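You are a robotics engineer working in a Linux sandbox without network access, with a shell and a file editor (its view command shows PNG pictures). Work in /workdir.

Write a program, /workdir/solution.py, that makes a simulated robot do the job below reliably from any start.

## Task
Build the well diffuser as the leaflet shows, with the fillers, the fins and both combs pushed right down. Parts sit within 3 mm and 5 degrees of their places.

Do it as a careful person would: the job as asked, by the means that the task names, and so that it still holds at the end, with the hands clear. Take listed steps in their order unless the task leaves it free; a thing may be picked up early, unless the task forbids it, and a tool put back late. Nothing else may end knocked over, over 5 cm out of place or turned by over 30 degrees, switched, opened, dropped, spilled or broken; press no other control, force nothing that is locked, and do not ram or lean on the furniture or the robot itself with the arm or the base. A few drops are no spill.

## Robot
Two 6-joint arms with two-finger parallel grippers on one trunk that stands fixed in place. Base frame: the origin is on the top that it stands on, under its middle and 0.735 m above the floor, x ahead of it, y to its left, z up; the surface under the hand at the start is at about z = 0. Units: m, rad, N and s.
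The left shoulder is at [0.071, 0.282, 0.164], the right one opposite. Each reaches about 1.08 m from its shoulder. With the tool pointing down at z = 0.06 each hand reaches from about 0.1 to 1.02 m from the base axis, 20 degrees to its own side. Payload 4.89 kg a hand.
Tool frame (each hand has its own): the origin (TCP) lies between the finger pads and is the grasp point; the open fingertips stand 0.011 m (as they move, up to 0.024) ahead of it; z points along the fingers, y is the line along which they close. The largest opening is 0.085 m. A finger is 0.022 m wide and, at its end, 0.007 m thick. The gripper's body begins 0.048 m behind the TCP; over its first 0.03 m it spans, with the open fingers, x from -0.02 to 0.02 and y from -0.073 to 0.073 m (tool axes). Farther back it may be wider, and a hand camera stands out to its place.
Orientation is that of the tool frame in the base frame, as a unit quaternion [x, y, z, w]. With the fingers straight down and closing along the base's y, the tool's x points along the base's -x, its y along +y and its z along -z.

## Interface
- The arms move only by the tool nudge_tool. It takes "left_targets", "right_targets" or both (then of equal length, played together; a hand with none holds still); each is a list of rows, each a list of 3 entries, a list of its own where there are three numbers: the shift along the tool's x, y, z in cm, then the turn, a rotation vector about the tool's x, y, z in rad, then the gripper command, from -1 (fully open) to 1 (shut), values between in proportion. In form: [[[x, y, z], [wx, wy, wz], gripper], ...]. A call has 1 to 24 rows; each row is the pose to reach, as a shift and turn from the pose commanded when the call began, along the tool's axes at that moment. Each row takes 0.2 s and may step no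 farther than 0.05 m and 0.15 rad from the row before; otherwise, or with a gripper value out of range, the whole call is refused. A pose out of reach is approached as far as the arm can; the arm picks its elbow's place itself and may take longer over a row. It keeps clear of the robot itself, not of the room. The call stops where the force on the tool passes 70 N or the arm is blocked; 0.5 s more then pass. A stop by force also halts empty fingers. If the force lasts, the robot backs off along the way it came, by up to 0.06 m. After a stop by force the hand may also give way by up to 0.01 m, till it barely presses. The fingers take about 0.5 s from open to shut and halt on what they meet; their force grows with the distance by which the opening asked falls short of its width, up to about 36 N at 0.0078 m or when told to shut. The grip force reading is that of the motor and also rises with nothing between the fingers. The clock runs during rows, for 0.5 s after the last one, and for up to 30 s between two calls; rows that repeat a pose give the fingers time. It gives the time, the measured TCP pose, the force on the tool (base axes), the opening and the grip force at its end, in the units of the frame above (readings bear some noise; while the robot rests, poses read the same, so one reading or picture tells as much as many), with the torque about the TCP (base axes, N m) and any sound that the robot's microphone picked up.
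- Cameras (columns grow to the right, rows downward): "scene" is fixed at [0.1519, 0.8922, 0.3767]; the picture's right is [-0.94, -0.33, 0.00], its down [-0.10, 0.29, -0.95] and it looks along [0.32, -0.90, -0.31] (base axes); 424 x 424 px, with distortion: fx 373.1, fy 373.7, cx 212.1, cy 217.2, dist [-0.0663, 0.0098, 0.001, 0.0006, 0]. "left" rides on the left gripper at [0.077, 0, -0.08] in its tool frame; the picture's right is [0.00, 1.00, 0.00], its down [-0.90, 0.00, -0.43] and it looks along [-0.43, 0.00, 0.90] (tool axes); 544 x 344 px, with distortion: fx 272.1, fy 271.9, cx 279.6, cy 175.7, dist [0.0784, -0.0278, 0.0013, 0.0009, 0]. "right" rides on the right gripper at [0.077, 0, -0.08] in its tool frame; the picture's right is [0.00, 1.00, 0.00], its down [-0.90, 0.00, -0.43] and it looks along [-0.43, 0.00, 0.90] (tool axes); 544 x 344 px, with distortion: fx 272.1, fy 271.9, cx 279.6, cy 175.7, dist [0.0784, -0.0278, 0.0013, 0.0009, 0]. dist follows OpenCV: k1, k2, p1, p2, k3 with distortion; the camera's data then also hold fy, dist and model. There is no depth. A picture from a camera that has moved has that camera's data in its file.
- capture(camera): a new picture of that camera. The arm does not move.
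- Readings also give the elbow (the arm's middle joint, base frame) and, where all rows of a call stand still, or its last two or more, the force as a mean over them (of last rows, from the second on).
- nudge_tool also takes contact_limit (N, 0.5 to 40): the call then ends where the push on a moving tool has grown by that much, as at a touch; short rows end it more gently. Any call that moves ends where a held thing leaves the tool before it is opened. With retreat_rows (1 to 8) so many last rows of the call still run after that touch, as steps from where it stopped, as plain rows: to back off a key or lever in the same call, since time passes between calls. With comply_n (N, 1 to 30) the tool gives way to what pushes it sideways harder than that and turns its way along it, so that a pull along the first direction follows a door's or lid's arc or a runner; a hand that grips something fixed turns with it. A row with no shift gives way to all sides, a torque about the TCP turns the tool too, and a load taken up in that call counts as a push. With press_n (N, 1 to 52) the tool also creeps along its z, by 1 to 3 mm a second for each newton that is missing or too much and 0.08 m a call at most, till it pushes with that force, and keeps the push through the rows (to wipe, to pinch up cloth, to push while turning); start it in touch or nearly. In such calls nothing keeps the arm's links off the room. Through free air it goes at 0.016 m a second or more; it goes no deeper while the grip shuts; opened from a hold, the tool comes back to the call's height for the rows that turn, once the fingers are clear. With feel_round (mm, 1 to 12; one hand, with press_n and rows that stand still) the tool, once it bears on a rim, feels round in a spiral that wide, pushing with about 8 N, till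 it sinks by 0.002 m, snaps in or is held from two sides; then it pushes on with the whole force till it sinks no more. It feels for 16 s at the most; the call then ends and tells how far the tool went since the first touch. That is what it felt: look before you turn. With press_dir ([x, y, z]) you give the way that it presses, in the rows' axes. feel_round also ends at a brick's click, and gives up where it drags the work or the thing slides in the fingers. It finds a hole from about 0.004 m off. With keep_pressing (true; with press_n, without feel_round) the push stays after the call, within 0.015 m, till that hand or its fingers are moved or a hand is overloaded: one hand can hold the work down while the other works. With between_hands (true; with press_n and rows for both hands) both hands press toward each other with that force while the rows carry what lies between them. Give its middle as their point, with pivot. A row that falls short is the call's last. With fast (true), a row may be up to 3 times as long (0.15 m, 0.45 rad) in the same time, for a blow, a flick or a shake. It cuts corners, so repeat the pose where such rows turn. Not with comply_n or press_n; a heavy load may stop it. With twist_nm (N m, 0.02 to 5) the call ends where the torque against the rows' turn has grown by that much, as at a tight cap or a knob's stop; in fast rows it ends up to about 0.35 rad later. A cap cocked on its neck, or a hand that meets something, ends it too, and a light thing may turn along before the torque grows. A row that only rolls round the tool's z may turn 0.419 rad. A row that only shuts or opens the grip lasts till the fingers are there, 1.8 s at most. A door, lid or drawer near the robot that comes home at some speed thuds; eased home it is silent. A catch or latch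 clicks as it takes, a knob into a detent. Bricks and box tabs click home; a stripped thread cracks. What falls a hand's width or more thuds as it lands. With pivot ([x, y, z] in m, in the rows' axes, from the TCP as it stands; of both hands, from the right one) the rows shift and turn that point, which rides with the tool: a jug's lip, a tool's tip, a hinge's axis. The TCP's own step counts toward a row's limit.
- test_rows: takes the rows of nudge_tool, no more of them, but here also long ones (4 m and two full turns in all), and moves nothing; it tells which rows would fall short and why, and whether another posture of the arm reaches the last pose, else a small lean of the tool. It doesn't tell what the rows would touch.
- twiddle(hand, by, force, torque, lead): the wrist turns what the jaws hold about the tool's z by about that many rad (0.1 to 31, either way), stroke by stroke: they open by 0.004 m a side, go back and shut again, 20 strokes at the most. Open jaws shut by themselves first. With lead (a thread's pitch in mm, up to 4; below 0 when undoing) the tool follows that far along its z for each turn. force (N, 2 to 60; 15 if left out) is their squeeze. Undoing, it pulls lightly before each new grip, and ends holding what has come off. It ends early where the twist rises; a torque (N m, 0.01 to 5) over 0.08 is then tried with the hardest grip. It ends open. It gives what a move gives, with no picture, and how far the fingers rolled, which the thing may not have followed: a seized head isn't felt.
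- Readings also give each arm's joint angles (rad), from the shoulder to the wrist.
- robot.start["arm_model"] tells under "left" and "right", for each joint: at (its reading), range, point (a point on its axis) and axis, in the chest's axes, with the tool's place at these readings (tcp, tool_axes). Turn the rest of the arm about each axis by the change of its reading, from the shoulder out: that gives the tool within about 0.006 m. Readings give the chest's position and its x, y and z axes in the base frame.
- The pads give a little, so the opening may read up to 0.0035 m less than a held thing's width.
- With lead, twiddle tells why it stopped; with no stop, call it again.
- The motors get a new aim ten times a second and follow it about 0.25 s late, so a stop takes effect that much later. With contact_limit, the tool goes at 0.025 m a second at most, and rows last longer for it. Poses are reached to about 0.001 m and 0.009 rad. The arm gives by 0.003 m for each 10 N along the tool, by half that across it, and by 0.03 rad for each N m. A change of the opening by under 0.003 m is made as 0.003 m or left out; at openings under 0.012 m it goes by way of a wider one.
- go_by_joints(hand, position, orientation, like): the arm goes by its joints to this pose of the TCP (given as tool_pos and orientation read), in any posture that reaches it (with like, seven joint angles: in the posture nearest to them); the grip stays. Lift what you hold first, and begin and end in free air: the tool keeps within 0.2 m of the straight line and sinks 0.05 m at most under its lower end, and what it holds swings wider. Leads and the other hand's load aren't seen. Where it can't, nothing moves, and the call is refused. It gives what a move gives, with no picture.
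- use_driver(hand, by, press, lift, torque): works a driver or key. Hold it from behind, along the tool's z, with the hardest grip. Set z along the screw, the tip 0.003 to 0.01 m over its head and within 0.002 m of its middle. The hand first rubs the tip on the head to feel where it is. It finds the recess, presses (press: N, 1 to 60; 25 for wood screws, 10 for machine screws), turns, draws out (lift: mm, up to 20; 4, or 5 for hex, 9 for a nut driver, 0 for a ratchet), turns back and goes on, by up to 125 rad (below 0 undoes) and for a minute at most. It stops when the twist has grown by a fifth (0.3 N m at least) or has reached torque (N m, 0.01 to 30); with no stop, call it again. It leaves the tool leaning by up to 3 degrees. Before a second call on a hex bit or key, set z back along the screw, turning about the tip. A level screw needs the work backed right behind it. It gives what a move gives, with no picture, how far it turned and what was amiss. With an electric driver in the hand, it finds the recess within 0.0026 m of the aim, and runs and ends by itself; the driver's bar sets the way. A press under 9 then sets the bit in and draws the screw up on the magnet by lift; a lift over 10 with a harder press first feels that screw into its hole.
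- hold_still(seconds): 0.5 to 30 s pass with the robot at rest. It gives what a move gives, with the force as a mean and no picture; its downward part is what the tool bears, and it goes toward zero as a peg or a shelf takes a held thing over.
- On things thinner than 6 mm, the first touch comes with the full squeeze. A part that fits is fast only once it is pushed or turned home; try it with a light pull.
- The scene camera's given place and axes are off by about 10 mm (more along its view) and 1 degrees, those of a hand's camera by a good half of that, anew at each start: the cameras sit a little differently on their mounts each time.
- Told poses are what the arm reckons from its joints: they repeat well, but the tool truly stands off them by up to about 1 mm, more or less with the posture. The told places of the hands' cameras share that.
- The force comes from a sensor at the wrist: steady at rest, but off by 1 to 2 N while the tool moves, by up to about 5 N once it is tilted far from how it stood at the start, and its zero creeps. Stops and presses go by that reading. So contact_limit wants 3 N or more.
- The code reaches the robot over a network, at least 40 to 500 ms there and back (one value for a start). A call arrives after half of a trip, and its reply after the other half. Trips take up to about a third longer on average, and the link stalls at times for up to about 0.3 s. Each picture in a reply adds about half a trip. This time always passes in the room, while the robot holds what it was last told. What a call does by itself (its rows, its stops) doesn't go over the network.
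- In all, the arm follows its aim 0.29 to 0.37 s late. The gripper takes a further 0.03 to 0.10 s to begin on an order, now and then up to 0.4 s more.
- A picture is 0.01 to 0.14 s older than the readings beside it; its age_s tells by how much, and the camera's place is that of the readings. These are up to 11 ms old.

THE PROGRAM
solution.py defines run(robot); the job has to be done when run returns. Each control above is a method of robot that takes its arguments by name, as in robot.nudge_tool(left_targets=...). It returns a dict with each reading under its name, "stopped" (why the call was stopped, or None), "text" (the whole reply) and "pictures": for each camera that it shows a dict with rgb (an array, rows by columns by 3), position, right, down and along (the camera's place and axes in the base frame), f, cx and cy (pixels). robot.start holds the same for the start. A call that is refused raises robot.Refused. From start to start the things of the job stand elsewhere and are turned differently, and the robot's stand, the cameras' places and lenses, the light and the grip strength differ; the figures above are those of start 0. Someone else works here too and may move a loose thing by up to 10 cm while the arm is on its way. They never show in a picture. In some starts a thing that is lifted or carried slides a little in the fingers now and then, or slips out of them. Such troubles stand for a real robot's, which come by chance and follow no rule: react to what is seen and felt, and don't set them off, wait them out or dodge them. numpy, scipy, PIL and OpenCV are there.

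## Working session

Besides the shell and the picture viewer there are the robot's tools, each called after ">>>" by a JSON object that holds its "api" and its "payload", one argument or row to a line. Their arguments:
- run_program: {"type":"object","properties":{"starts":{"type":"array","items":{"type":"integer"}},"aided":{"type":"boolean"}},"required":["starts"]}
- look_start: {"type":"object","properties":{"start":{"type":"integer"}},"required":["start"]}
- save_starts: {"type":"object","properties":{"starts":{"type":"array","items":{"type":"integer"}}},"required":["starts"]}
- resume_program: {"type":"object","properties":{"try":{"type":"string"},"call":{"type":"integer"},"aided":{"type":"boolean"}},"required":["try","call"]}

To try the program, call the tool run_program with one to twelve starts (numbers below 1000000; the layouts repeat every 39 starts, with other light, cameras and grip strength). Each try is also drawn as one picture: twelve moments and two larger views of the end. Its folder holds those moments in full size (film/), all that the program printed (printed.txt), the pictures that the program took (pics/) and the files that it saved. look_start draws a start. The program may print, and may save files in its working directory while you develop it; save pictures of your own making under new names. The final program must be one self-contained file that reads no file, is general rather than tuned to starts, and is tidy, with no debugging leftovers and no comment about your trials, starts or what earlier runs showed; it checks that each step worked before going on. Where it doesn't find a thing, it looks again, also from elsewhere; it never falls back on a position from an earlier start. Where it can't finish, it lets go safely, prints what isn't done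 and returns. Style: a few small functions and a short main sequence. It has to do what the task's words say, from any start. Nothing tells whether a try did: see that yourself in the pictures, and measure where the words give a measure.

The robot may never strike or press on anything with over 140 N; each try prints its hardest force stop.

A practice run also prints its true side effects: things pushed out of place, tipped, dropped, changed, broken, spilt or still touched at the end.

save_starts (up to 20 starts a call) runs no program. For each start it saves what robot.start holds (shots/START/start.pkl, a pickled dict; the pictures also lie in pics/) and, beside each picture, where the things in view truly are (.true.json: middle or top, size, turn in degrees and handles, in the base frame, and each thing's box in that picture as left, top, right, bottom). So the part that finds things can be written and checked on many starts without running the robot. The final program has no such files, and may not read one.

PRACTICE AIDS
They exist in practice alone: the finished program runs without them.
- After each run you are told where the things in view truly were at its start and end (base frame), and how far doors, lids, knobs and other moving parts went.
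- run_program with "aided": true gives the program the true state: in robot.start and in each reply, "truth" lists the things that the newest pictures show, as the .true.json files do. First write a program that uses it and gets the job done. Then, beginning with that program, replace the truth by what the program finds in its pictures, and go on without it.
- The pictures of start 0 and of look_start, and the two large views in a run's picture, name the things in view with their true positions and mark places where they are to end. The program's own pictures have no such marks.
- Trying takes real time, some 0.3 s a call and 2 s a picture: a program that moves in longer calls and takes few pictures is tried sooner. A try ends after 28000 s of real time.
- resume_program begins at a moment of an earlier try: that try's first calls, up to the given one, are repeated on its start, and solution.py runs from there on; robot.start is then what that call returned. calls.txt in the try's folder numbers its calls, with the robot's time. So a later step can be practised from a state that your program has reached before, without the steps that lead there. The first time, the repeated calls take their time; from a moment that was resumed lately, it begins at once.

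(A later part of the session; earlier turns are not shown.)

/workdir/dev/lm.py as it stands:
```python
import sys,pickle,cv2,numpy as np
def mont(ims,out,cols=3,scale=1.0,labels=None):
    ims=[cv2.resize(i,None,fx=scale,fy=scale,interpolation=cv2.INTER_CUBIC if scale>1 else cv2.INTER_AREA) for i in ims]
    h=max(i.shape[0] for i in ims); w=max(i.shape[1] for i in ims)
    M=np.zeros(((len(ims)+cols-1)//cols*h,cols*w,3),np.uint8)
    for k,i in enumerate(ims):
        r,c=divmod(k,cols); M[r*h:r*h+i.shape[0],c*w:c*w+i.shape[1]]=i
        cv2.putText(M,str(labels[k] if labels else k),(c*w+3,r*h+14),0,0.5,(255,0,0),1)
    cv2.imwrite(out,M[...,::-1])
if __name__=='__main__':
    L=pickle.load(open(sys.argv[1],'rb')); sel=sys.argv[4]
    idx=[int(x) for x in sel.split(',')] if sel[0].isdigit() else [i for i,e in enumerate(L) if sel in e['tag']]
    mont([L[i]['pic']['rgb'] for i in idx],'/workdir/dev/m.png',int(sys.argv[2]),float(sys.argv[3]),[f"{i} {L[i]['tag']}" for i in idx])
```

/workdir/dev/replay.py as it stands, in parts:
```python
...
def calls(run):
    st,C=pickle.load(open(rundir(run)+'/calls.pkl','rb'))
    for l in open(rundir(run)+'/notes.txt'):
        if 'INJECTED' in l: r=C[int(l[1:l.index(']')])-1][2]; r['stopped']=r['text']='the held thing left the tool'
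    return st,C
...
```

```bash
cd /workdir; cat src/d_arm.py; cat dev/build.sh dev/inject.py dev/sub.py dev/resume.py
```

```text
# ---------------------------------------------------------------- one arm

WRIST_OFFSET = 0.134
TRAVEL_HEIGHT = 0.2
HIGH = 0.42
GIVE = 0.00042  # how far the aim runs ahead of the hand for each newton of a push


class Stuck(Exception):
    """The job cannot go on."""


class Dropped(Exception):
    """A part has left the fingers of the arm that is given."""


class Arm:
    def __init__(self, robot, side):
        self.robot, self.side = robot, side
        self.base = np.array(robot.start["arm_model"][side]["point"][0][:2])
        self.out = np.sign(self.base[1])
        self.mount, self.calibrated = CAMERA_MOUNT, False
        self.opening = FULL_OPENING
        self.bias = np.zeros(3)
        self.parked = None
        self.holding = None  # the opening on the part in the hand
        self.read(robot.start)
        self.aim = self.tool  # the pose last commanded, from which rows count

    def read(self, reply):
        def get(name):
            return np.array(reply[f"{self.side}_{name}"], float)

        self.tool = pose(get("tool_pos") + self.bias, Rotation.from_quat(get("orientation")).as_rotvec())
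        self.force, self.width = get("ft_force"), float(get("grip_width"))
        self.stopped = reply["stopped"] or "out of reach" in reply.get("text", "")
        if self.stopped:
            self.aim = self.tool
        if self.holding and (self.width < self.holding - 0.002 or "left the tool" in reply["text"]):
            self.holding = None
            raise Dropped(self)

    def look(self):
        view = View(self.robot.capture(camera=self.side)["pictures"][self.side], self.mount, self.width)
        self.bias += 0.5 * (view.tool[:3, 3] - self.tool[:3, 3])
        self.tool = view.tool
        return view

    def rows(self, poses):
        grip = float(np.clip(1 - 2 * self.opening / FULL_OPENING, -1, 1))
        rows, last = [], np.zeros(3)
        for T in poses:
            step = inv(self.aim) @ T
            turn = turn_of(step)
            if np.linalg.norm(turn - last) > np.pi:
                turn *= 1 - 2 * np.pi / np.linalg.norm(turn)
            rows.append([(100 * step[:3, 3]).tolist(), turn.tolist(), grip])
            last = turn
        return {f"{self.side}_targets": rows}

    def move(self, *goals, pace=0.04, **options):
        """Go straight through some poses; False if the arm was stopped or fell short."""
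        poses, last = [], self.aim
        for goal in goals:
            step = inv(last) @ goal
            n = int(max(np.linalg.norm(step[:3, 3]) / pace, np.linalg.norm(turn_of(step)) / 0.13)) + 1
            poses += [between(last, goal, (k + 1) / n) for k in range(n)]
            last = goal
        self.parked = None
        while poses:
            turns = [np.linalg.norm(turn_of(inv(self.aim) @ T)) for T in poses[:24]]
            n = next((k for k, turn in enumerate(turns) if turn > 2.5), len(turns))
            rows, self.aim, poses = self.rows(poses[:n]), poses[n - 1], poses[n:]
            self.read(self.robot.nudge_tool(**rows, **options))
            miss = inv(self.tool) @ self.aim
            if self.stopped or np.linalg.norm(miss[:3, 3]) > 0.015 or np.linalg.norm(turn_of(miss)) > 0.05:
                if "contact_limit" not in options: note("move ended", self.stopped, miss[:3, 3] * 1e3)  #D
                return False
        return True

    def settle(self, goal, via=()):
        """Go to a pose in free air, and correct the landing as far as the arm's steps allow; False if it fell short."""
        if not self.move(*via, goal, pace=0.01):
            return False
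        for _ in range(3):
            slip, turn = (self.tool - goal)[:3, 3], turn_of(self.tool @ inv(goal))
            slip, turn = slip * (np.abs(slip) > 0.00065), turn * (np.abs(turn) > 0.0055)
            if not slip.any() and not turn.any():
                break
            aim = pose(turn=0.6 * turn) @ self.aim
            aim[:3, 3] = self.aim[:3, 3] + 0.6 * slip
            self.aim = aim
            self.move(goal)
        return True

    def push(self, force, **options):
        """Press straight down with some force, then ease off."""
        down = -self.aim[2, :3]
        self.read(self.robot.nudge_tool(**self.rows([self.aim] * 6), press_n=force, press_dir=down.tolist(), **options))
        reached, felt = self.tool, np.clip(self.force[2], 0, force)
        self.aim = raised(reached, -GIVE * felt)
        self.move(raised(reached, -0.001))
        note("  push", felt, "->", self.force, (self.tool - reached)[:3, 3] * 1e3)  #D

    def fingers(self, opening, **options):
        self.opening, self.holding = opening, None
        self.move(self.aim, **options)

    def grip(self, width):
        """Shut the fingers; whether they hold something of that width."""
        self.fingers(0)
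        note("gripped", self.width)  #D
        if -0.002 < self.width - width < 0.0015:
            self.holding = self.width
        return self.holding is not None

    def heading(self, T):
        """Direction of the arm's plane with the tool at T."""
        wrist = apply(T, (0, 0, -0.242))[:2] - self.base
        return np.arctan2(wrist[1], wrist[0]) + self.out * np.arcsin(min(WRIST_OFFSET / np.linalg.norm(wrist), 1))

    def facing(self, heading, ahead, height):
        """The upright tool pose that has the arm's plane in that direction."""
        at = apply(flat(*self.base, 0, heading), (ahead, -self.out * WRIST_OFFSET, height))
        return hand_down(at, heading)

    def shoulder(self, heading):
        """Where the shoulder's housing hangs, low over the bench."""
        return apply(flat(*self.base, 0, heading), (0, -self.out * 0.138, 0))[:2]

    def route(self, goal, height, start=None):
        """Waypoints up to a height, over and round the arm's own foot, and down to the goal."""
        start = self.aim if start is None else start
        ends = [lifted(T, height) for T in (start, goal)]
        yaws = [self.heading(T) + wrap(yaw_of(T) - self.heading(T)) for T in (start, goal)]
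        tilts = [flat(0, 0, 0, -yaw_of(T)) @ T for T in ends]
        a, b = (complex(*(T[:2, 3] - self.base)) for T in ends)
        way = []
        for s in np.linspace(0, 1, min(int(max(abs(b - a) / 0.12, abs(yaws[1] - yaws[0]) / 0.5)), 5) + 2):
            spot = (1 - s) * a + s * b
            if abs(np.angle(b) - np.angle(a)) > 1.5:
                spot = abs(spot) * np.exp(1j * ((1 - s) * np.angle(a) + s * np.angle(b)))
            if 0 < s < 1:
                spot *= max(1, 0.32 / abs(spot))
            T = flat(0, 0, 0, (1 - s) * yaws[0] + s * yaws[1]) @ between(*tilts, s)
            T[:3, 3] = *(self.base + (spot.real, spot.imag)), (1 - s) * ends[0][2, 3] + s * ends[1][2, 3]
            way.append(T)
        return way + [goal]

    def reaches(self, way):
        try:
            return "every row is in reach" in self.robot.test_rows(**self.rows(way[-24:]))["text"]
        except self.robot.Refused:
            return False


def backed_off(T, distance):
    return T @ shift(z=-distance)


def raised(T, height):
    return shift(z=height) @ T


def past_wall(T):
    """How far the hand or the wrist goes past the line that keeps them off the wall behind the bench."""
    return max(0, *(x + 0.12 * abs(y) - 0.63 for x, y, _ in apply(T, [(0, 0, 0), (0, 0, -0.242)])))


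def lifted(T, height):
    """A pose drawn back to some height, or raised to it where the wall is behind it."""
    rise = max(height - T[2, 3], 0)
    back = backed_off(T, rise / max(-T[2, 2], 0.7))
    return raised(T, rise) if past_wall(back) else back


def round_about(low, high):
    """A way up and down between two poses, a little to all sides of them, for testing reach with a margin."""
    sides = 0.006 * np.array([(1, 0), (0, 1), (-1, 0), (0, -1)])
    return [shift(x, y) @ T for k, (x, y) in enumerate(sides) for T in (low, high)[::(-1) ** k]]


def aimed(at, distance, yaw, pitch):
    """The tool pose whose camera has a point in the free upper part of its picture."""
    T = hand_down((0, 0, 0), yaw, pitch)
    T[:3, 3] = np.array(at) - apply(T @ CAMERA_MOUNT, distance * np.array([0, -0.14, 0.99]))
    return T


def fingertip(opening):
    """How far the fingertips stand ahead of the tool's origin."""
    return 0.0238 - 2.2 * (opening - 0.01) ** 2


def hand_boxes(width):
    """The room that the hand takes up while it shuts on something, in the tool's frame."""
    boxes = [Box((0.08, 0.08, 0.2), shift(z=-0.16)), Box((0.04, max(0.135, 0.075 + width), 0.04), shift(z=-0.068)),
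             Box((0.05, 0.06, 0.04), shift(0.08, 0, -0.09))]
    for breadth, thickness, start, end in ((0.022, 0.013, 0, 0.02), (0.024, 0.021, 0.02, 0.038), (0.038, 0.038, 0.038, 0.075)):
        boxes += [Box((breadth, thickness, end - start), shift(0, side * (width + thickness) / 2, fingertip(width) - (start + end) / 2))
                  for side in (-1, 1)]
    return boxes
#!/bin/bash
# build.sh [extra.py] : development build with notes and recording;  build.sh final : clean build
cd /workdir
if [ "$1" = final ]; then cat src/[a-z]_*.py | grep -v '#D$' > solution.py
else cat src/[a-z]_*.py $1 dev/trace.py > solution.py; fi
python3 -m py_compile solution.py && wc -l solution.py


# practice only: let go of parts in mid air to rehearse the recovery
_ODDS = {0.029: 0.0, 0.004: 0.25, 0.006: 0.6}
_ROWS = (8, 24)
_rng = None
_grip, _rows = Arm.grip, Arm.move
def _grip2(self, width):
    global _rng
    _rng = _rng or np.random.default_rng(int(abs(self.robot.start["left_tool_pos"][0]) * 1e4) + _SEED)
    ok = _grip(self, width)
    again = getattr(Arm, "_just", False)
    self._left = _rng.integers(*_ROWS) if ok and not again and _rng.random() < _ODDS.get(round(width, 3), 0) else None
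    return ok
Arm.grip = _grip2
_install = install
def install(*a):
    Arm._just = False; _install(*a)
_init = Arm.__init__
def _init2(self, robot, side):
    class R:
        start, Refused = robot.start, robot.Refused
        def __getattr__(s, n): return getattr(robot, n)
        def nudge_tool(s, **kw):
            key = side + "_targets"; rows = kw[key]
            if self.holding and getattr(self, "_left", None) is not None and "press_n" not in kw:
                if self._left >= len(rows): self._left -= len(rows)
                else:
                    j, g = self._left, 1 - 2 * (self.width + 0.01) / FULL_OPENING; self._left = None; Arm._just = True
                    rows = rows + [rows[-1]] * 3
                    r = robot.nudge_tool(**{key: (rows[:j] + [[x[0], x[1], g] for x in rows[j:j + 3]])[:24]})
                    self.opening = (1 - g) / 2 * FULL_OPENING
                    note("INJECTED at row", j, "of", len(rows) - 3)
                    return dict(r, stopped="the held thing left the tool", text="the held thing left the tool")
            return robot.nudge_tool(**kw)
    _init(self, R(), side)
Arm.__init__ = _init2
_SEED = 11
def sub(f,a,b):
    f='/workdir/src/'+f if '/' not in f else f
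    s=open(f).read(); assert s.count(a)==1,(f,a,s.count(a)); open(f,'w').write(s.replace(a,b))
def swap(f,start,end,b):
    """replace from the line that starts with start up to (not including) end"""
    f='/workdir/src/'+f
    s=open(f).read(); assert s.count(start)==1,(start,s.count(start)); i=s.index(start); j=s.index(end,i+len(start)) if end else len(s)
    open(f,'w').write(s[:i]+b+s[j:])
"""resume.py run call extra.py : build solution.py whose resumed(robot) gives the bench as it was at that call"""
import sys,subprocess
from replay import *
run,call,extra=sys.argv[1],int(sys.argv[2]),sys.argv[3]
ns=replay(run,until=call); b=ns['bench']
def pack(x):
    if isinstance(x,np.ndarray): return f'np.array({x.tolist()})'
    if isinstance(x,ns['Part']): return f'Part({x.kind!r},{pack(x.place)})'
    if isinstance(x,ns['Box']): return f'Box({pack(x.size)},{pack(x.place)})'
    if isinstance(x,(list,tuple)): return '['+','.join(map(pack,x))+']'
    if isinstance(x,dict): return '{'+','.join(f'{k!r}:{pack(v)}' for k,v in x.items())+'}'
    if isinstance(x,np.generic): return repr(x.item())
    return repr(x)
st=calls(run)[0]
src='\n\ndef resumed(robot):\n    start=robot.start; robot.start=dict(start,arm_model=%s)\n    bench=Bench(robot)\n'%pack({s:{'point':[list(st['arm_model'][s]['point'][0])]} for s in ('left','right')})
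src+='    bench.__dict__.update(%s)\n'%pack({k:v for k,v in b.__dict__.items() if k!='arms'})
for i,a in enumerate(b.arms): src+='    bench.arms[%d].__dict__.update(%s)\n'%(i,pack({k:v for k,v in a.__dict__.items() if k!='robot'}))
src+='    return bench\n'
open('/tmp/extra.py','w').write(src+open(extra).read())
subprocess.run(['/workdir/dev/build.sh','/tmp/extra.py'])
```

```bash
cd /workdir; cat src/e_bench.py
```

```text
# ---------------------------------------------------------------- the bench

SURVEY = [(0.3, 0.25), (0.28, -0.2), (0.4, -0.35), (0.25, -0.7), (0.4, 0.05), (0.12, -0.12), (0.3, 0.6)]
ROUND_TRIP = [(0, 0.35, 0.42, 0), (0.6, 0.3, 0.3, -0.08), (1.4, 0.3, 0.24, 0), (0, -0.1, 0.24, 0.06),  # yaw, pitch, distance, aside
              (-1.3, 0.3, 0.24, 0), (-0.6, 0, 0.26, 0), (-1.5, -0.25, 0.28, 0), (1.5, -0.25, 0.28, 0)]
MAST = (0.0, 0.0)


class Bench:
    """What is known of the things on the bench, and the two arms that work there."""

    def __init__(self, robot):
        self.arms = [Arm(robot, "left"), Arm(robot, "right")]
        self.board = None
        self.fitted = []  # in the board's frame
        self.loose = []
        self.stray = None  # a part that has fallen
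        self.stands = {}

    def assembly(self):
        return [] if self.board is None else [box.moved(self.board) for box in (BOARD, *self.fitted)]

    def solids(self, without=None):
        return [box for box in (*self.assembly(), *self.loose, *self.stands.values(), self.stray) if box and box is not without]

    def remove(self, part):
        self.loose, self.stray = [other for other in self.loose if other is not part], None

    def other(self, arm):
        return self.arms[arm is self.arms[0]]

    def nearest_first(self, at):
        return sorted(self.arms, key=lambda arm: np.linalg.norm(arm.base - at[:2]))

    # ------------------------------------------------------------ room to move

    def shoulder_free(self, arm, headings, without=None):
        """Whether the shoulder's housing misses the tall parts while the arm turns through these headings."""
        swept = np.array([(*arm.shoulder(h), 0.077) for h in (arm.heading(arm.aim), *np.linspace(min(headings), max(headings), 50))])
        gaps = [box.distance(swept) for box in self.solids(without) if box.height > 0.077]
        return all(gap.min() > min(0.028, gap[0] - 0.002) for gap in gaps)

    def load_free(self, arm, way, load):
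        """Whether a held part misses the robot's own columns along a way."""
        other = self.other(arm)
        for A, B in zip(way, way[1:]):
            for T in (between(A, B, s) for s in (0, 0.33, 0.67, 1)):
                box, z = load.moved(T), (T @ load.place)[2, 3]
                spots = [(*foot, z) for foot in (MAST, arm.base, other.base)]
                spots += [(*one.shoulder(one.heading(tool)), max(z, 0.12)) for one, tool in ((arm, T), (other, other.tool))]
                if np.any(box.distance(spots) < (0.05, 0.08, 0.08, 0.075, 0.075)):
                    return False
        return True

    def hand_room(self, T, width, without=None):
        """The least gap between the hand and the bench top or any known thing."""
        hand = [box.moved(T) for box in hand_boxes(width)]
        gaps = [box.corners()[:, 2].min() for box in hand]
        for thing in self.solids(without) + dowels(self.board):
            if thing.distance(T[:3, 3]) < 0.2:
                points = thing.edges(thing.place[:3, 3] + (0, 0, 1))[:, :3]
                gaps += [min(box.distance(points).min(), thing.distance(box.corners()).min()) for box in hand]
        return min(gaps)

    def clearing(self, way, load):
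        """The height of the hand at which a held part just clears the things along a way."""
        spots = np.vstack([np.linspace(A[:3, 3], B[:3, 3], 4) for A, B in zip(way, way[1:])]) * (1, 1, 0)
        reach = np.linalg.norm(load.corners(), axis=1).max()
        top = max([box.height for box in self.solids() if box.distance(spots).min() < reach + 0.04], default=0)
        hang = max(T[2, 3] - load.moved(T).corners()[:, 2].min() for T in way)
        return top + hang + 0.02 + 0.12 * load.size[0]

    def way_to(self, arm, goal, height=TRAVEL_HEIGHT, load=None, beyond=(), without=None):
        """A way that the arm can take to a pose and on through some more, or None."""
        def route(height, by_hub):
            hub = arm.facing(-0.3 * arm.out, 0.4, height + 0.05)
            return arm.route(hub, height) + arm.route(goal, height, hub) if by_hub else arm.route(goal, height)

        if any(past_wall(T) for T in (goal, *beyond)):
            return None
        for by_hub in (False, True):
            way = route(height, by_hub)
            if load is not None:
                way = route(self.clearing(way, load), by_hub)
            whole = [*way, *beyond]
            if not self.shoulder_free(arm, [arm.heading(T) for T in whole], without):
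                return None
            if max(map(past_wall, way)) > past_wall(arm.aim) + 0.01:
                continue
            if (load is None or self.load_free(arm, whole, load)) and arm.reaches(whole):
                return way
        return None

    def travel(self, arm, goal, height=TRAVEL_HEIGHT, load=None):
        way = self.way_to(arm, goal, height, load)
        return way is not None and arm.move(*way)

    def park(self, arm, turn=1.3):
        """Swing an arm up and outwards, as far as its shoulder has room."""
        if arm.parked == turn:
            return
        now = arm.heading(arm.tool)
        if self.board is None:
            heading = arm.out * max(arm.out * now, 0)
        else:
            headings = arm.out * np.arange(turn, -0.5, -0.1)
            heading = next((h for h in headings if self.shoulder_free(arm, [now, h - 0.05, h + 0.05])), now)
        if not any(self.travel(arm, arm.facing(heading, 0.46, HIGH), height) for height in (0.3, TRAVEL_HEIGHT, HIGH)):
            raise Stuck(f"the {arm.side} arm cannot make room")
        arm.parked = turn

    def take_over(self, arm, part=None):
        """Park the other arm, and farther round if a part stands at its foot."""
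        other = self.other(arm)
        self.park(other, 2.4 if part and part.distance((*other.base, part.place[2, 3])) < 0.22 else 1.3)

    # ------------------------------------------------------------ finding things

    def overviews(self, first=None):
        """Pictures from high up, over one spot after another."""
        for x, y in ([] if first is None else [first[:2]]) + SURVEY:
            spot = min(x, 0.41 - 0.12 * abs(y)), y
            for arm in self.nearest_first(np.array(spot)):
                self.take_over(arm)
                arm.opening = 0.016
                if any(self.travel(arm, aimed((*spot, 0), 0.54, yaw, 0.35), 0.32) for yaw in (0, -1.0 * arm.out)):
                    yield arm, arm.look()
                    break

    def views_round(self, arm, at):
        """Pictures of a spot from several sides."""
        arm.opening = 0.016
        towards = np.arctan2(*(at[:2] - arm.base)[::-1])
        for yaw, pitch, distance, aside in ROUND_TRIP:
            if self.travel(arm, aimed(apply(flat(*at, towards), (0, aside, 0)), distance, towards + yaw, pitch), 0.16):
                yield arm.look()

    def side_views(self, arm):
        """Pictures from either side of where the hand is, to which it comes back each time."""
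        above = arm.aim
        for way in (1, -1):
            if self.travel(arm, above @ shift(y=0.08 * way), 0):
                view = arm.look()
                if not self.travel(arm, above, 0):
                    return
                yield view

    def spot_board(self, view):
        """Take the empty board's rough pose from a picture that shows enough of it."""
        mask = ndimage.grey_closing(evidence(view, "beech"), 9)
        for near, _ in blobs(view, mask > 0.7, BOARD_TOP, 0.1):
            score, place = locate(view, mask, [BOARD], near, 0.12, HALF_TURN, 0.004, 0.012)
            note("board outline", score)  #D
            if score > 0.5 and fit_board(view, place, [], [], (0.01, 0.01, 0.02, 1e-6, 1e-6, 0.1), (5, 4, 3, 2))[0] > 0.5:
                self.board = place
                return True
        return False

    def spot_parts(self, view, kind):
        """Add the parts of a kind that a picture shows to the loose ones."""
        known = [box for box in self.solids() if getattr(box, "kind", None) != kind and box is not self.stands.get(kind)]
        count = self.missing(kind) if kind in ROWS else 1
        for score, place in sorted(sightings(view, kind, count, known), key=lambda sighting: -sighting[0]):
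            parts = [part.moved(place) for part in standing(kind, count)]
            if score < 0.45 or not self.missing(kind) or any(box.distance(parts[0].place[:3, 3]) < 0.01 for box in self.loose):
                continue
            share = 1
            if kind not in ROWS:
                parts[0].place, share, _ = fit_pose([view], parts[0].outline, parts[0].place, LEVEL, known, (3, 2, 2))
            note("sighting", kind, score, share, place[:2, 3])  #D
            if share > 0.65:
                self.loose += parts
                if kind in ROWS and count == ROWS[kind][0]:
                    self.stands[kind] = Box(ROWS[kind][2], place @ shift(z=ROWS[kind][2][2] / 2))

    def missing(self, kind):
        return sum(want == kind for want, _ in LEAFLET) - sum(part.kind == kind for part in (*self.fitted, *self.loose))

    def survey(self):
        """Find the board, learn from it how the cameras sit, and find the parts."""
        seen = []
        for arm, view in self.overviews():
            seen.append((arm, view))
            if self.board is None and not self.spot_board(view):
                continue
            while seen:
                arm, view = seen.pop()
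                self.calibrate(arm)
                view.mount = arm.mount
                for kind in ("fin", "comb", "low filler", "middling filler", "high filler"):
                    if self.missing(kind):
                        self.spot_parts(view, kind)
            if not any(self.missing(kind) for kind in KINDS):
                break
        if self.board is None:
            raise Stuck("the board was not found")
        if "fin" in self.stands:
            self.search("fin", self.stands["fin"].place[:3, 3])

    def search(self, kind, first=None):
        """Look anew for the loose parts of a kind; False, with nothing changed, if none is seen standing."""
        before = self.loose
        for _, view in self.overviews(first):
            self.loose = [part for part in before if part.kind != kind]
            self.spot_parts(view, kind)
            if any(part.kind == kind for part in self.loose):
                return True
            self.loose = before
        return False

    def find_stray(self, kind, near, likely):
        """Look from all round for a part that has fallen near some spot."""
        for _ in range(3):
            views = []
            for arm in self.nearest_first(near):
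                if len(views) < 5 and np.linalg.norm(arm.base - near[:2]) < 0.85 and self.calibrate(arm):
                    self.take_over(arm)
                    views += self.views_round(arm, np.array([*near[:2], 0.03]))
            if len(views) < 2:
                break
            if np.linalg.norm(self.board[:2, 3] - near[:2]) < 0.25:
                self.sight_board(views[0])
            part, score = locate_stray(views, kind, self.solids(), near, likely)
            note("stray", score, part.place[:3, 3], part.place[2, :3]); true_stray(part)  #D
            if score > 0.6 and np.linalg.norm(part.place[:2, 3] - near[:2]) < 0.1:
                self.stray = part
                return
            near = part.place[:3, 3]
        raise Stuck(f"a fallen {kind} was not found")

    def calibrate(self, arm):
        """Look at the board from several sides to learn how this hand's camera sits."""
        if arm.calibrated or np.linalg.norm(self.board[:2, 3] - arm.base) > 0.85:
            return arm.calibrated
        self.take_over(arm)
        views = []
        for view in self.views_round(arm, apply(self.board, (0, 0, BOARD_TOP))):
            if views or self.fitted or self.spot_board(view):
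                board, share, _ = calibrate(views + [view], self.board, self.fitted)
                note("calibrating", arm.side, len(views), share, board[:2, 3], yaw_of(board), (inv(CAMERA_MOUNT) @ view.mount)[:3, 3] * 1e3)  #D
                views = views + [view] if share > 0.85 else []
                if views:
                    self.board, arm.mount = board, view.mount
            if len(views) == 5:
                break
        arm.calibrated = len(views) >= 4
        return arm.calibrated

    def sight_board(self, view, hidden=()):
        """Measure the board anew, which may have been moved; False if the picture does not show it well."""
        mask, outline = evidence(view, "any", hidden), self.board
        for reach, turn in ((0.11, 0.5), (0.05, 0.2), (0.02, 0.08)):
            yaws = yaw_of(outline) + np.linspace(-turn, turn, 11)
            _, outline = locate(view, mask, [BOARD, *self.fitted], outline[:2, 3], reach, yaws, 0.0025, 0.012)
        share, board = fit_board(view, self.board, self.fitted, hidden, LEVEL, (4, 2, 2))
        if apart(BOARD, outline, board) > 0.012:
            share, board = max((share, board), fit_board(view, outline, self.fitted, hidden, LEVEL, (8, 4, 2, 2)), key=lambda fit: fit[0])
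        note("board", share, "outline %.0f" % (apart(BOARD, outline, board) * 1e3), (inv(self.board) @ board)[:2, 3] * 1e3, yaw_of(inv(self.board) @ board) * 1e3)  #D
        if share > (0.55 if apart(BOARD, outline, board) < 0.012 else 0.75):
            self.board = board
            return True
        return False

    def sight_part(self, arm, part):
        """Measure anew a standing part under the hand; False if it is not about where it was."""
        above = arm.look()
        for beside in self.side_views(arm) if part.thin else [None]:
            place = fit_standing(above, beside, part, self.assembly(), self.solids(part))
            if place is not None:
                part.place = place
                return True
        return False

    def sits(self, arm, kind, side):
        """Whether a part under the hand is seen in its place."""
        above = arm.look()
        leans(above)  #D
        self.sight_board(above, [Part(kind, self.board @ side)])
        part = Part(kind, self.board @ side)
        if part.thin:
            return any(seated(above, beside, part, self.assembly()) for beside in self.side_views(arm))
        top = [[(x, y, part.size[2] / 2) for x in np.linspace(-0.036, 0.036, 40)] for y in (-0.004, 0.004)]
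        found = sample(evidence(above, part.wood), above.project(apply(part.place, top)), 0.5)
        note("check", np.sum(found > 0.5), np.sum(found < 0.5))  #D
        return np.sum(found > 0.5) > 1.5 * np.sum(found < 0.5) + 8
```

```bash
cd /workdir; cat src/f_job.py
```

```text
# ---------------------------------------------------------------- taking a part

LOOK_BACK = 0.09
FLIP = flat(0, 0, 0, np.pi)


def gripped_width(part, grip):
    return np.abs(grip[:3, 1]) @ part.size


def quarter_turns(grip):
    """From which side a grip comes: 0 from a part's top, 1 or -1 from a side, 2 or -2 from its foot."""
    return round(np.arctan2(grip[1, 2], -grip[2, 2]) / (np.pi / 2))


def grip_pose(part, quarters, end, offset, lean, depth):
    """A tool pose in the part's frame, with the fingertips some depth along its faces."""
    width, height = part.size[1:][::-1] if quarters % 2 else part.size[1:]
    tips = hand_down((offset, 0, height / 2 - min(depth, height - 0.0025) + 0.011 * abs(np.sin(lean))), 0, lean)
    return pose(turn=(quarters * np.pi / 2, 0, 0)) @ end @ tips @ shift(z=-fingertip(width))


def grips(bench, part, home, leans):
    """Grips that leave the hand room at both ends of the carry, the plainest first; each either way round."""
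    def roomy(grip):
        width = gripped_width(part, grip)
        return ((part.place @ grip)[2, 2] < -0.64 and bench.hand_room(part.place @ grip, width, part) > 0.001
                and (quarter_turns(grip) or bench.hand_room(bench.board @ home @ grip, width, part) > 0.001))

    usual = {"fin": (-0.016, 0.014, -0.046), "comb": (-0.068, 0, 0.068)}.get(part.kind, (0, 0.03, -0.03))
    for_handing_over = (-0.034, 0.034) + (0, -0.38 * part.size[0]) * part.thin
    for quarters in (0, 1, -1, 2):
        for lean in leans:
            for offset in for_handing_over if quarters else usual:
                depths = min(0.02, part.size[2] - 0.008), 0.0135, 0.0105
                found = [next(filter(roomy, (grip_pose(part, quarters, end, offset, lean, depth) for depth in depths)), None)
                         for end in (np.eye(4), FLIP)]
                yield [grip for grip in found if grip is not None]


def hover_over(bench, part, target):
    """The part's pose just above everything on the board."""
    clear = max(box.height for box in bench.assembly() + dowels(bench.board))
    return raised(target, clear + 0.11 * part.size[0] - (target[2, 3] - part.size[2] / 2))


def twist(arm, T):
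    return abs(wrap(yaw_of(T) - arm.heading(T)))


def way_round(bench, arm, held, home):
    """The part's home, turned so that the arm can put it there as it holds it, or None."""
    grip = inv(held.place)
    for side in sorted((home, home @ FLIP), key=lambda side: twist(arm, bench.board @ side @ grip)):
        goal = bench.board @ side @ grip
        first = bench.board @ resting_place(bench, held, side) @ grip if held.thin else goal
        beyond = [raised(first, LOOK_BACK), first, *round_about(goal, raised(goal, LOOK_BACK))]
        if bench.load_free(arm, beyond, held) and bench.way_to(arm, hover_over(bench, held, bench.board @ side) @ grip, beyond=beyond):
            return side
    return None


def reachable(bench, arm, part, some_grips, slack=0.01):
    """Those grips at which the arm can take and lift the part, the least twisted first."""
    for grip in sorted(some_grips, key=lambda grip: twist(arm, part.place @ grip)):
        goal, arm.opening = part.place @ grip, gripped_width(part, grip) + slack
        if (bench.load_free(arm, [goal, lifted(goal, TRAVEL_HEIGHT)], part.moved(inv(goal)))
                and bench.way_to(arm, backed_off(goal, LOOK_BACK), beyond=round_about(goal, raised(goal, 0.07)), without=part)):
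            yield grip


def plans(bench, part, home):
    """Arms and grips that can bring a part home: upright if that can be done, else leaning."""
    arms = sorted(bench.arms, key=lambda arm: max(np.linalg.norm(arm.base - T[:2, 3]) for T in (part.place, bench.board))
                  + np.linalg.norm(arm.base - part.place[:2, 3]))
    for arm, leans in [(arms[0], (0, 0.25, 0.5)), (arms[1], (0, 0.25)), (arms[0], (0.75, -0.25)), (arms[1], (0.5, -0.25))]:
        if np.linalg.norm(arm.base - part.place[:2, 3]) < 1 and bench.calibrate(arm):
            bench.take_over(arm, part)
            for either_way in grips(bench, part, home, leans):
                for grip in reachable(bench, arm, part, either_way):
                    if quarter_turns(grip) or way_round(bench, arm, Part(part.kind, inv(grip)), home) is not None:
                        yield arm, grip


def squared(held):
    """A part's pose in the hand once the fingers have centred it."""
    axis = held.place[:3, np.abs(held.place[1, :3]).argmax()]
    place = pose(turn=np.cross(axis * np.sign(axis[1]), (0, 1, 0))) @ held.place
    place[1, 3] = 0
    return Part(held.kind, place)


def pinch(arm, part, grip):
    """Close in on a part and grip it; gives its pose in the hand, or None with the hand drawn back."""
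    goal, width = part.place @ grip, gripped_width(part, grip)
    edgewise = width > 0.06  # then the fingers feel for what the plate lies on
    if (arm.settle(backed_off(goal, 0.03))
            and not arm.move(backed_off(goal, -0.009 * edgewise), pace=0.002 if edgewise else 0.004, contact_limit=5 if edgewise else 7)):
        arm.move(backed_off(arm.aim, max(fingertip(width) - fingertip(arm.opening) - 0.0005, 0.0005)))
    there = (inv(goal) @ arm.tool)[2, 3] > -0.0045
    note("  pinch", there, (inv(goal) @ arm.tool)[:3, 3] * 1e3, arm.force)  #D
    if there and arm.grip(width):
        return squared(part.moved(inv(arm.tool)))
    arm.fingers(width + 0.01)
    arm.move(backed_off(arm.aim, LOOK_BACK), pace=0.015)
    return None


def take(bench, arm, part, grip):
    """Look at the part from above, grip it and lift it; gives its pose in the hand, or None."""
    bench.take_over(arm, part)
    arm.opening = gripped_width(part, grip) + 0.01
    if not bench.travel(arm, backed_off(part.place @ grip, LOOK_BACK)):
        return None
    if part is not bench.stray and not bench.sight_part(arm, part):
        return None
    held = pinch(arm, part, grip)
    if held:
        bench.remove(part)
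        arm.move(raised(arm.aim, 0.025), pace=0.012)
    return held


def hold_out(bench, arm, held, quarters):
    """Hold a part between the arms, so that the other hand can come from that side of it."""
    def frame(mine, other):
        return np.column_stack([mine, other, np.cross(mine, other)])

    sides = [(0, -np.sin(k * np.pi / 2), np.cos(k * np.pi / 2)) for k in (quarter_turns(inv(held.place)), quarters)]
    turn = frame(*np.array([(0, arm.out, 1), (0, -arm.out, 1)]) / np.sqrt(2)) @ frame(*sides).T
    for x, yaw in ((0.34, 0.25), (0.34, -0.25), (0.4, 0)):
        place = flat(x, 0, 0.25, yaw) @ pose(turn=Rotation.from_matrix(turn).as_rotvec())
        if bench.travel(arm, place @ inv(held.place), load=held):
            return held.moved(arm.tool)
    raise Stuck(f"the {held.kind} cannot be turned the right way up")


def hand_over(bench, giver, held, home):
    """Pass a part to the other hand, which takes it a quarter turn nearer to its top."""
    taker, given = bench.other(giver), inv(held.place)
    quarters = quarter_turns(given) - np.sign(quarter_turns(given))
    bench.take_over(giver)
    part = hold_out(bench, giver, held, quarters)
    tips = apply(given, (0, 0, 0.015))[0]
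    for either_way in grips(bench, part, home, (0,)):
        clear = [grip for grip in either_way if quarter_turns(grip) == quarters and abs(grip[0, 3] - tips) > 0.044]
        for grip in reachable(bench, taker, part, clear, 0.024):
            if not bench.travel(taker, backed_off(part.place @ grip, LOOK_BACK)):
                continue
            hand = [box.moved(giver.tool) for box in hand_boxes(giver.width)]
            if not quarters and not part.thin and right_way_up([taker.look()], part, hand) is not part:
                return giver, Part(held.kind, held.place @ UPSIDE_DOWN)
            taken = pinch(taker, part, grip)
            giver.move(giver.aim)
            if taken:
                giver.fingers(gripped_width(part, given) + 0.01)
                giver.move(backed_off(giver.aim, LOOK_BACK), pace=0.015)
                bench.take_over(taker)
                return taker, taken
    raise Stuck(f"the {held.kind} cannot be handed over")


def turned_up(bench, arm, held, home):
    """Pass a part from hand to hand until one holds it by its top."""
    for _ in range(4):
        if quarter_turns(inv(held.place)) == 0:
            return arm, held
        arm, held = hand_over(bench, arm, held, home)
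    raise Stuck(f"the top of a {held.kind} cannot be told")


# ---------------------------------------------------------------- putting it in

def carry(bench, arm, held, spot):
    """Bring a part over a spot on the board; gives the picture that shows it is there."""
    for _ in range(4):
        board = bench.board
        hover = hover_over(bench, held, board @ spot) @ inv(held.place) @ shift(-0.008 * (not held.thin))
        if np.linalg.norm((arm.tool - hover)[:2, 3]) < 0.05 and np.linalg.norm(turn_of(inv(arm.tool) @ hover)) < 0.1:
            arm.move(raised(arm.aim, hover[2, 3] - arm.aim[2, 3]), hover, pace=0.01)
        elif not bench.travel(arm, hover, load=held):
            raise Stuck(f"the {held.kind} cannot be carried to the board")
        view = arm.look()
        seen = bench.sight_board(view, [held.moved(view.tool)])
        if not seen:
            arm.move(raised(hover, 0.16))
            seen = bench.sight_board(arm.look(), [held.moved(arm.tool)])
            arm.move(hover)
        if seen and apart(held, board @ spot, bench.board @ spot) < 0.003:
            truth(arm, held)  #D
            return view
    raise Stuck("the board does not stay in sight")


def filler_beside(bench, side):
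    """Which way from a fin's place its neighbouring filler lies, and the height of that filler's top."""
    filler = min((part for part in bench.fitted if not part.thin), key=lambda part: abs(part.place[0, 3] - side[0, 3]))
    return np.sign(apply(inv(side), filler.place[:3, 3])[1]), filler.height


def resting_place(bench, held, side):
    """A flat spot near a thin part's place: a filler's top for a fin, the board's margin for a comb."""
    if held.kind == "fin":
        way, top = filler_beside(bench, side)
        return side @ shift(0, 0.01 * way, top - GROOVE_FLOOR)
    return side @ shift(y=-0.0195 * np.sign(inv(side)[1, 3]))


def gauge(bench, arm, held, side):
    """Carry a part to the board and learn how it sits in the hand by now.

    A thin part is first pressed on a flat spot, which sets it straight and tells how low it hangs."""
    if not held.thin:
        return fit_held(carry(bench, arm, held, side), held)
    spot = resting_place(bench, held, side)
    carry(bench, arm, held, spot)
    goal = bench.board @ spot @ inv(held.place)
    arm.move(raised(goal, arm.aim[2, 3] - goal[2, 3]), raised(goal, -0.003), pace=0.004, contact_limit=6)
    arm.push(12)
    note("  rested", (arm.tool - goal)[:3, 3] * 1e3, turn_of(inv(goal) @ arm.tool) * 1e3, arm.force)  #D
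    if abs((arm.tool - goal)[2, 3]) > 0.012:
        return None
    view = arm.look()
    held = squared(Part(held.kind, inv(view.tool) @ bench.board @ spot))
    if held.kind == "fin":
        bench.sight_board(view, [held.moved(view.tool)])
    truth(arm, held)  #D
    return held


def feed_fin(bench, arm, held, side):
    """Lower a fin past its filler, one corner first; slide that corner to the groove's end and level the fin."""
    def at(along, aside, height, tilt=0.04):
        corner = shift(held.size[0] / 2, 0, -held.size[2] / 2)
        return bench.board @ side @ shift(along, aside, height - GROOVE_FLOOR) @ corner @ pose(turn=(0, tilt, 0)) @ inv(held.place @ corner)

    way, top = filler_beside(bench, side)
    away = -0.002 * way
    sway = [at(-0.003, 0.0012 * (-1) ** k, BOARD_TOP - 0.001 * k) for k in range(4)]
    arm.settle(at(-0.003, away, top + 0.004), [raised(arm.aim, 0.006)])
    return (arm.move(at(-0.003, away, top - 0.009), at(-0.003, 0, top - 0.009), at(-0.003, 0, 0.019), pace=0.003, contact_limit=10)
            and arm.move(*sway, at(-0.003, 0, 0.015), pace=0.0009, contact_limit=12)
            and arm.move(at(0.0015, 0, 0.015), at(0.0015, 0, 0.015, 0), at(0.001, 0, 0.012, 0), pace=0.0012, contact_limit=12))


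def insert(bench, arm, held, side):
    """Lower a held part into its place and push it home; gives how far it stays too high."""
    goal = bench.board @ side @ inv(held.place)
    if held.kind == "fin":
        fed = feed_fin(bench, arm, held, side)
        note("  fed", fed, "left %.1f" % ((arm.tool - goal)[2, 3] * 1e3))  #D
        if not fed:
            return np.inf
    elif held.kind == "comb":
        arm.settle(raised(goal, 0.069), [raised(arm.aim, 0.072)])
    else:
        arm.settle(raised(goal, 0.019))
    arm.move(goal, pace=0.002, contact_limit=7)
    note("  lowered", arm.stopped is not None, "off", (arm.tool - goal)[:3, 3] * 1e3, arm.force)  #D
    if (arm.tool - goal)[2, 3] > 0.004 and held.kind != "fin":
        arm.push(10, feel_round=4)
        note("  felt", arm.stopped, "off", (arm.tool - goal)[:3, 3] * 1e3, arm.force)  #D
    if (arm.tool - goal)[2, 3] < 0.004:
        arm.push(11)
        note("  pushed", arm.stopped, "off", (arm.tool - goal)[:3, 3] * 1e3, arm.force)  #D
    return (arm.tool - goal)[2, 3]


def put(bench, arm, held, home):
    """Carry a part to its place, push it home and let go; whether it then sits there."""
    side = way_round(bench, arm, held, home)
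    step = 0.002 if held.kind == "comb" else 0.005
    for along in () if side is None else (0, 0, step, -step):
        gauged = gauge(bench, arm, held, side)
        held = gauged or held
        left = insert(bench, arm, held, side @ shift(along)) if gauged else np.inf
        if left < (0.0025 if held.thin else 0.008):
            for slack in (0.01, 0.002, 0.01) if held.kind == "fin" else (0.01,):  # closing loosely stands a fin upright
                arm.fingers(held.size[1] + slack)
            arm.move(raised(arm.aim, LOOK_BACK), pace=0.015)
            if arm.aim[2, 2] > -0.93:
                bench.travel(arm, hand_down(arm.aim[:3, 3], yaw_of(arm.aim)), 0)
            sure = left < 0.0025 and held.kind != "comb"
            return bench.sits(arm, held.kind, side) and (sure or press_down(bench, arm, held.kind, side))
    raise Stuck(f"a {held.kind} does not go in")


def press_down(bench, arm, kind, side):
    """Press with the fingertips on a filler's middle or on both ends of a comb; whether it is right down."""
    arm.opening, heights = 0, []
    for x in (-3 * PITCH, 3 * PITCH) if kind == "comb" else (0,):
        tip = apply(bench.board @ side, (x, 0, KINDS[kind][0][2] / 2))
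        goal = hand_down(tip + (0, 0, fingertip(0)), yaw_of(arm.aim))
        if bench.travel(arm, raised(goal, 0.015), 0.13):
            arm.move(goal, pace=0.003, contact_limit=8)
            arm.push(15)
            heights.append((arm.tool - goal)[2, 3])
            arm.move(raised(arm.aim, 0.02))
    note("pressed down", np.array(heights) * 1e3)  #D
    return all(height < 0.0025 for height in heights)


def next_part(bench, kind):
    """A fallen part, else the loose one of this kind that stands at the near end of its row."""
    if not (bench.stray or any(part.kind == kind for part in bench.loose) or bench.search(kind)):
        raise Stuck(f"no {kind} was found")
    parts = [bench.stray] if bench.stray else [part for part in bench.loose if part.kind == kind]
    return min((parts[0], parts[-1]), key=lambda part: np.linalg.norm((part.place - bench.board)[:2, 3]))


def at_home(part, place):
    """Whether a part that was found after a mishap sits in its place after all."""
    off = inv(place) @ part.place
    return np.all(np.abs(off[:3, 3]) < (0.002, 0.0035, 0.0012)) and min(abs(off[0, 0]), off[2, 2]) > 0.9965


def install(bench, kind, home):
    """Bring a part of this kind to its place, starting anew after a mishap."""
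    misses = 0
    for _ in range(10):
        part = next_part(bench, kind)
        if at_home(part, bench.board @ home):
            bench.remove(part)
            return
        choices = list(islice(plans(bench, part, home), misses + 1))
        if not choices:
            raise Stuck(f"the {kind} is out of reach")
        arm, grip = choices[-1]
        note("==", kind, arm.side, "at", part.place[:3, 3], "grip", quarter_turns(grip), grip[:3, 3], grip[0, 2])  #D
        try:
            held = take(bench, arm, part, grip)
            misses = 0 if held else misses + 1
            if held:
                arm, held = turned_up(bench, arm, held, home)
                if put(bench, arm, held, home):
                    return
            elif part is not bench.stray and misses < 3 and bench.search(kind, part.place[:3, 3]):
                continue
        except Dropped as dropped:
            arm = dropped.args[0]
            note("DROPPED", kind, arm.tool[:3, 3])  #D
            arm.move(raised(arm.aim, 0.05))
        bench.remove(part)
        bench.find_stray(kind, (part.place if misses else arm.tool)[:3, 3], [part.place, bench.board @ home])
    raise Stuck(f"a {kind} could not be put in")


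def withdraw(bench, arm):
    """Lower what a hand still holds until it rests, let go, and take the hand away."""
    with suppress(Dropped):
        if arm.holding:
            arm.move(raised(arm.aim, -arm.aim[2, 3]), pace=0.005, contact_limit=5)
            arm.fingers(arm.width + 0.01)
            arm.move(raised(arm.aim, LOOK_BACK), pace=0.015)
    with suppress(Stuck):
        bench.park(arm)


def run(robot):
    bench = Bench(robot)
    try:
        bench.survey()
        for kind, home in LEAFLET:
            install(bench, kind, home)
            bench.fitted.append(Part(kind, home))
    except Stuck as why:
        print(f"Not finished: {why}. Still to go in:", ", ".join(kind for kind, _ in LEAFLET[len(bench.fitted):]))
    for arm in bench.arms:
        withdraw(bench, arm)
```

```bash
cd /workdir; dev/build.sh; cat dev/trace.py; cat dev/replay.py; cat dev/n.sh dev/d.sh; cat dev/g.py; ls runs | tail -30; du -sh runs; df -h . | tail -1
```

```text
1579 solution.py


import pickle as _pk, zlib as _z, traceback as _tb
_run = run
_CALLS = []; _NOTES = []; _ECHO = False
def note(*a):
    def f(x):
        if isinstance(x, np.ndarray): return np.array2string(x, precision=3 if np.abs(x).max() < 1.0 and x.size<4 else 1, suppress_small=True)
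        if isinstance(x, (float, np.floating)): return '%.3g' % x
        return str(x)
    _NOTES.append(' '.join(['[%d]' % len(_CALLS), *map(f, a)]))
    if _ECHO: print(_NOTES[-1])
def truth(arm, held):
    T = [t for t in _CALLS[-1][2].get('truth', []) if held.kind.split()[-1] in t['name']]
    if T:
        t = min(T, key=lambda t: np.linalg.norm(t['centre'] - arm.tool[:3, 3])); P = arm.tool @ held.place
        note('true in hand', apply(inv(P), t['centre']) * 1e3, 'tilt', t['tilt'])
def leans(arm):
    note('leans', [t['tilt'] for t in _CALLS[-1][2].get('truth', []) if t['name'] == 'plywood fin' and t['tilt']])
class _Proxy:
    def __init__(self, robot): self._r = robot; self.start = robot.start; self.Refused = robot.Refused
    def __getattr__(self, name):
        def call(**kw):
            try: r = getattr(self._r, name)(**kw)
            except self.Refused as e:
                _CALLS.append((name, kw, ('refused', str(e)))); note('REFUSED', name, str(e)[:150]); raise
            _CALLS.append((name, kw, r))
            t = r.get('text', '')
            for line in t.split('\n'):
                if any(w in line for w in ('sound', 'thud', 'click', 'left the', 'slipped', 'heard')): note('TEXT', line[:200])
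            return r
        return call
def run(robot):
    try: _run(_Proxy(robot))
    except Exception: print(_tb.format_exc())
    finally: open('notes.txt', 'w').write('\n'.join(_NOTES) + '\n'); _pk.dump((robot.start, _CALLS), open('calls.pkl', 'wb'))
def true_stray(part):
    T = [t for c in _CALLS[-8:] if isinstance(c[2], dict) for t in c[2].get('truth', []) if part.kind in t['name'].replace(' well', '')]
    if T:
        t = min(T, key=lambda t: np.linalg.norm(t['centre'] - part.place[:3, 3]))
        note('true stray off', (t['centre'] - part.place[:3, 3]) * 1e3, 'tilt', t['tilt'], 'mine %.0f' % np.degrees(np.arccos(np.clip(part.place[2, 2], -1, 1))), t['foot_top_z'])
"""replay(run, source=None): feed a run's recorded replies to the program; returns its namespace and bench"""
import pickle,glob,numpy as np,sys,os
from lm import mont
np.set_printoptions(precision=2,suppress=True,linewidth=200)
class End(BaseException): pass
def rundir(run): return sorted(glob.glob(f'/workdir/runs/*{run}'))[-1] if run else sorted(glob.glob('/workdir/runs/*'))[-1]
def calls(run):
    st,C=pickle.load(open(rundir(run)+'/calls.pkl','rb'))
    for l in open(rundir(run)+'/notes.txt'):
        if 'INJECTED' in l: r=C[int(l[1:l.index(']')])-1][2]; r['stopped']=r['text']='the held thing left the tool'
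    return st,C
def source(): return ''.join(open(f).read() for f in sorted(glob.glob('/workdir/src/[a-z]_*.py')))
def replay(run,until=None,current=False,echo=False,patch=None):
    st,C=calls(run); ns={}
    src=source() if current else open(rundir(run)+'/solution.py').read().split('import pickle as _pk')[0].split('# practice only')[0]
    exec(compile(src,'sol','exec'),ns)
    class R:
        start=st; i=0
        class Refused(Exception): pass
        def __getattr__(s,name):
            def call(**kw):
                if R.i>=(until or len(C)): raise End()
                n,k,r=C[R.i]; R.i+=1
                if n!=name: print('diverged at',R.i,n,name); raise End()
                if isinstance(r,tuple): raise R.Refused(r[1])
                return r
            return call
    ns['note']=(lambda *a:print(f'[{R.i}]',*a)) if echo else (lambda *a:None)
    ns['R']=R; ns['leans']=ns['true_stray']=ns['truth']=lambda *a:None; ns['_CALLS']=[(0,0,{'text':''})]
    V=ns['View'].__init__
    def init(s,p,*a): V(s,p,*a); s.rgb=p['rgb']; s.call=R.i; ns['views'][R.i]=s
    ns['views']={}; ns['View'].__init__=init
    B=ns['Bench'].__init__
    def binit(s,*a): B(s,*a); ns['bench']=s
    ns['Bench'].__init__=binit
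    if patch: patch(ns)
    try: ns['run'](R())
    except End as e:
        tb=sys.exc_info()[2]; ns['frames']={}
        while tb: ns['frames'][tb.tb_frame.f_code.co_name]=dict(tb.tb_frame.f_locals); tb=tb.tb_next
    return ns
def tests(run,a,b):
    for i,(n,kw,r) in enumerate(calls(run)[1],1):
        if a<=i<=b:
            s=list(kw)[0][:1]
            if n=='test_rows': print(i,s,len(list(kw.values())[0]),r['text'][27:170] if isinstance(r,dict) else r)
            elif n=='nudge_tool': print(i,s,'move',r[list(kw)[0][:-8]+'_tool_pos'],r['stopped'] or '')
def pics(run,idx,cols=3,scale=1):
    C=calls(run)[1]; P=[(i,list(C[i-1][2]['pictures'].values())[0]['rgb']) for i in idx if C[i-1][0]=='capture']
    mont([p for _,p in P],'/workdir/dev/m.png',cols,scale,[i for i,_ in P])
#!/bin/bash
# n.sh [run] : notes of a run (newest by default)
d=${1:-$(ls -d /workdir/runs/*/ | tail -1)}; [ -d "$d" ] || d=$(ls -d /workdir/runs/*$1 | tail -1); sed 's/  */ /g; s/\[ /[/g; s/ \]/]/g' $d/notes.txt | cut -c1-170
#!/bin/bash
# d.sh run : the story of the drops in a run
grep -E 'INJECTED|DROPPED|stray|==.*grip -?[12]|cuts|move ended|TEXT|drag' /workdir/runs/$1/notes.txt | grep -v 'stray?' | cut -c1-130
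"""g.py batch : margins and anomalies"""
import sys,glob,re,numpy as np
np.set_printoptions(precision=2,suppress=True,linewidth=200)
def nums(s): return [float(x) for x in re.findall(r'-?\d+\.?\d*(?:e-?\d+)?',s[s.index(']')+1:])]
for d in sorted(sum([glob.glob(f'/workdir/runs/{b}_*') for b in sys.argv[1:]],[])):
    L=[re.sub(' +',' ',l.strip()) for l in open(d+'/notes.txt')]
    G=lambda w:[nums(l) for l in L if l.split('] ',1)[-1].startswith(w)]
    ends=[n[0] for n in G('ends')]; seat=np.abs(G('seated')); hand=[n for a,l in zip(L,L[1:]) if 'held' in l and 'true in hand' in a for n in [nums(a)]]
    board=[n[0] for n in G('board ') if len(n)>1]
    print(d.split('/')[-1],'takes',len(G('==')),'ends>=%.2f'%min(ends,default=9),'seat',seat.max(0) if len(seat) else '','board>=%.2f'%min(board,default=9),'inhand',np.abs(hand).max(0)[:3] if hand else '',
      'arms',''.join(l.split(' at ')[0].split()[-1][0] for l in L if '==' in l),open(d+'/printed.txt').read().strip()[-150:])
    for l in L:
        if re.search('move ended|felt|fed False|pinch False|DROPPED|TEXT|REFUSED|stray [0-9]|INJ|drag',l) or ('ends' in l and nums(l)[0]<0.5) or ('pressed down' in l and max(nums(l),default=9)>1.5): print('    ',l[:140])
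034_start8
035_start12
035_start13
035_start14
035_start16
035_start17
035_start18
035_start21
035_start23
035_start25
035_start27
036_start28
036_start29
036_start30
036_start31
036_start33
036_start34
036_start36
036_start37
036_start38
036_start7
036_start9
037_start30
038_start30
039_start0
039_start10
039_start11
039_start3
039_start5
039_start6
5.4G	runs
/dev/vda        252G  7.7G   74G  10% /
```

```bash
cd /workdir/dev; for r in 039_start3 039_start6 039_start0; do echo $r; ./n.sh $r | grep -E 'stray [0-9]|true stray' | tail -2; cat ../runs/$r/printed.txt | cut -c1-100; done; ./n.sh 039_start5 | tail -20; python3 -c "
from replay import *
import cv2
P=[]
for r,c in (('039_start3',385),('039_start6',210),('039_start0',778)):
    C=calls(r)[1]; idx=[i for i in range(c,0,-1) if C[i-1][0]=='capture'][:8]
    P+=[list(C[i-1][2]['pictures'].values())[0]['rgb'] for i in idx[::3]]
mont(P,'/workdir/dev/m.png',3,1,list(range(9)))
"
```

```text
039_start3
[385] stray 1.02 [0.281 0.236 0.016] [-0.004 -0.908 0.419]
[385] true stray off [-0.646 0.386 -0.236] tilt 66 mine 65 [-0.001, 0.033]
Not finished: the fin is out of reach. Still to go in: fin, fin, fin, fin, fin, comb, comb
039_start6
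[210] stray 1.09 [0.345 0.235 0.012] [-0.007 0.946 0.325]
[210] true stray off [-1.2 0.4 -0.2] tilt 73 mine 71 [-0.001, 0.025]
Not finished: the fin is out of reach. Still to go in: fin, fin, fin, fin, fin, fin, fin, fin, comb,
039_start0
[778] stray 0.697 [0.343 -0.16 0.035] [-0.318 0.948 -0.035]
[778] true stray off [13.9 -7.5 -22.] tilt 72 mine 92 [-0.001, 0.027]
Not finished: the comb is out of reach. Still to go in: comb
[190] part fin 0.755 0.896 [0.2 0.1 2.4] [0.242 0.008] -4.82
[190] ends 0.819
[192] pinch True [-0. 0.6 1.1] [0.4 0.1 1.]
[193] gripped 0.0039
[198] board 0.905 outline 5 [0.9 -1.4] -1.94
[198] true in hand [3. 0.9 -15.9] tilt 0
[201] push 11.4 -> [0.6 -0.9 3.3] [-0.2 0.3 0.1]
[201] rested [0.7 0. 15.6] [-3.8 -0.7 -5.4] [0.6 -0.9 3.3]
[203] board 0.896 outline 0 [-0.244 0.265] 0.888
[203] true in hand [2. 0.8 -15.4] tilt 1
[206] push 11.6 -> [-0.2 -0.4 1.7] [0. 0. 0.1]
[206] rested [0.1 0.3 15.7] [4.5 1.3 7.2] [-0.2 -0.4 1.7]
[208] board 0.893 outline 0 [-0.147 -0.165] -0.115
[208] true in hand [2. 0.9 -15.4] tilt 0
[211] push 11.7 -> [0.3 0.2 0.6] [-0.4 0.5 0.1]
[211] rested [-1.1 -0.3 15.4] [-2.8 1. -2.9] [0.3 0.2 0.6]
[213] board 0.888 outline 0 [0.189 0.061] 0.377
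[213] true in hand [2.6 0.7 -15.2] tilt 0
[216] push 11.4 -> [0.1 0.6 1.] [-0.3 0.6 -0.1]
[216] rested [-0.1 1.4 15.2] [-3.8 -0.7 -2.5] [0.1 0.6 1.]
```

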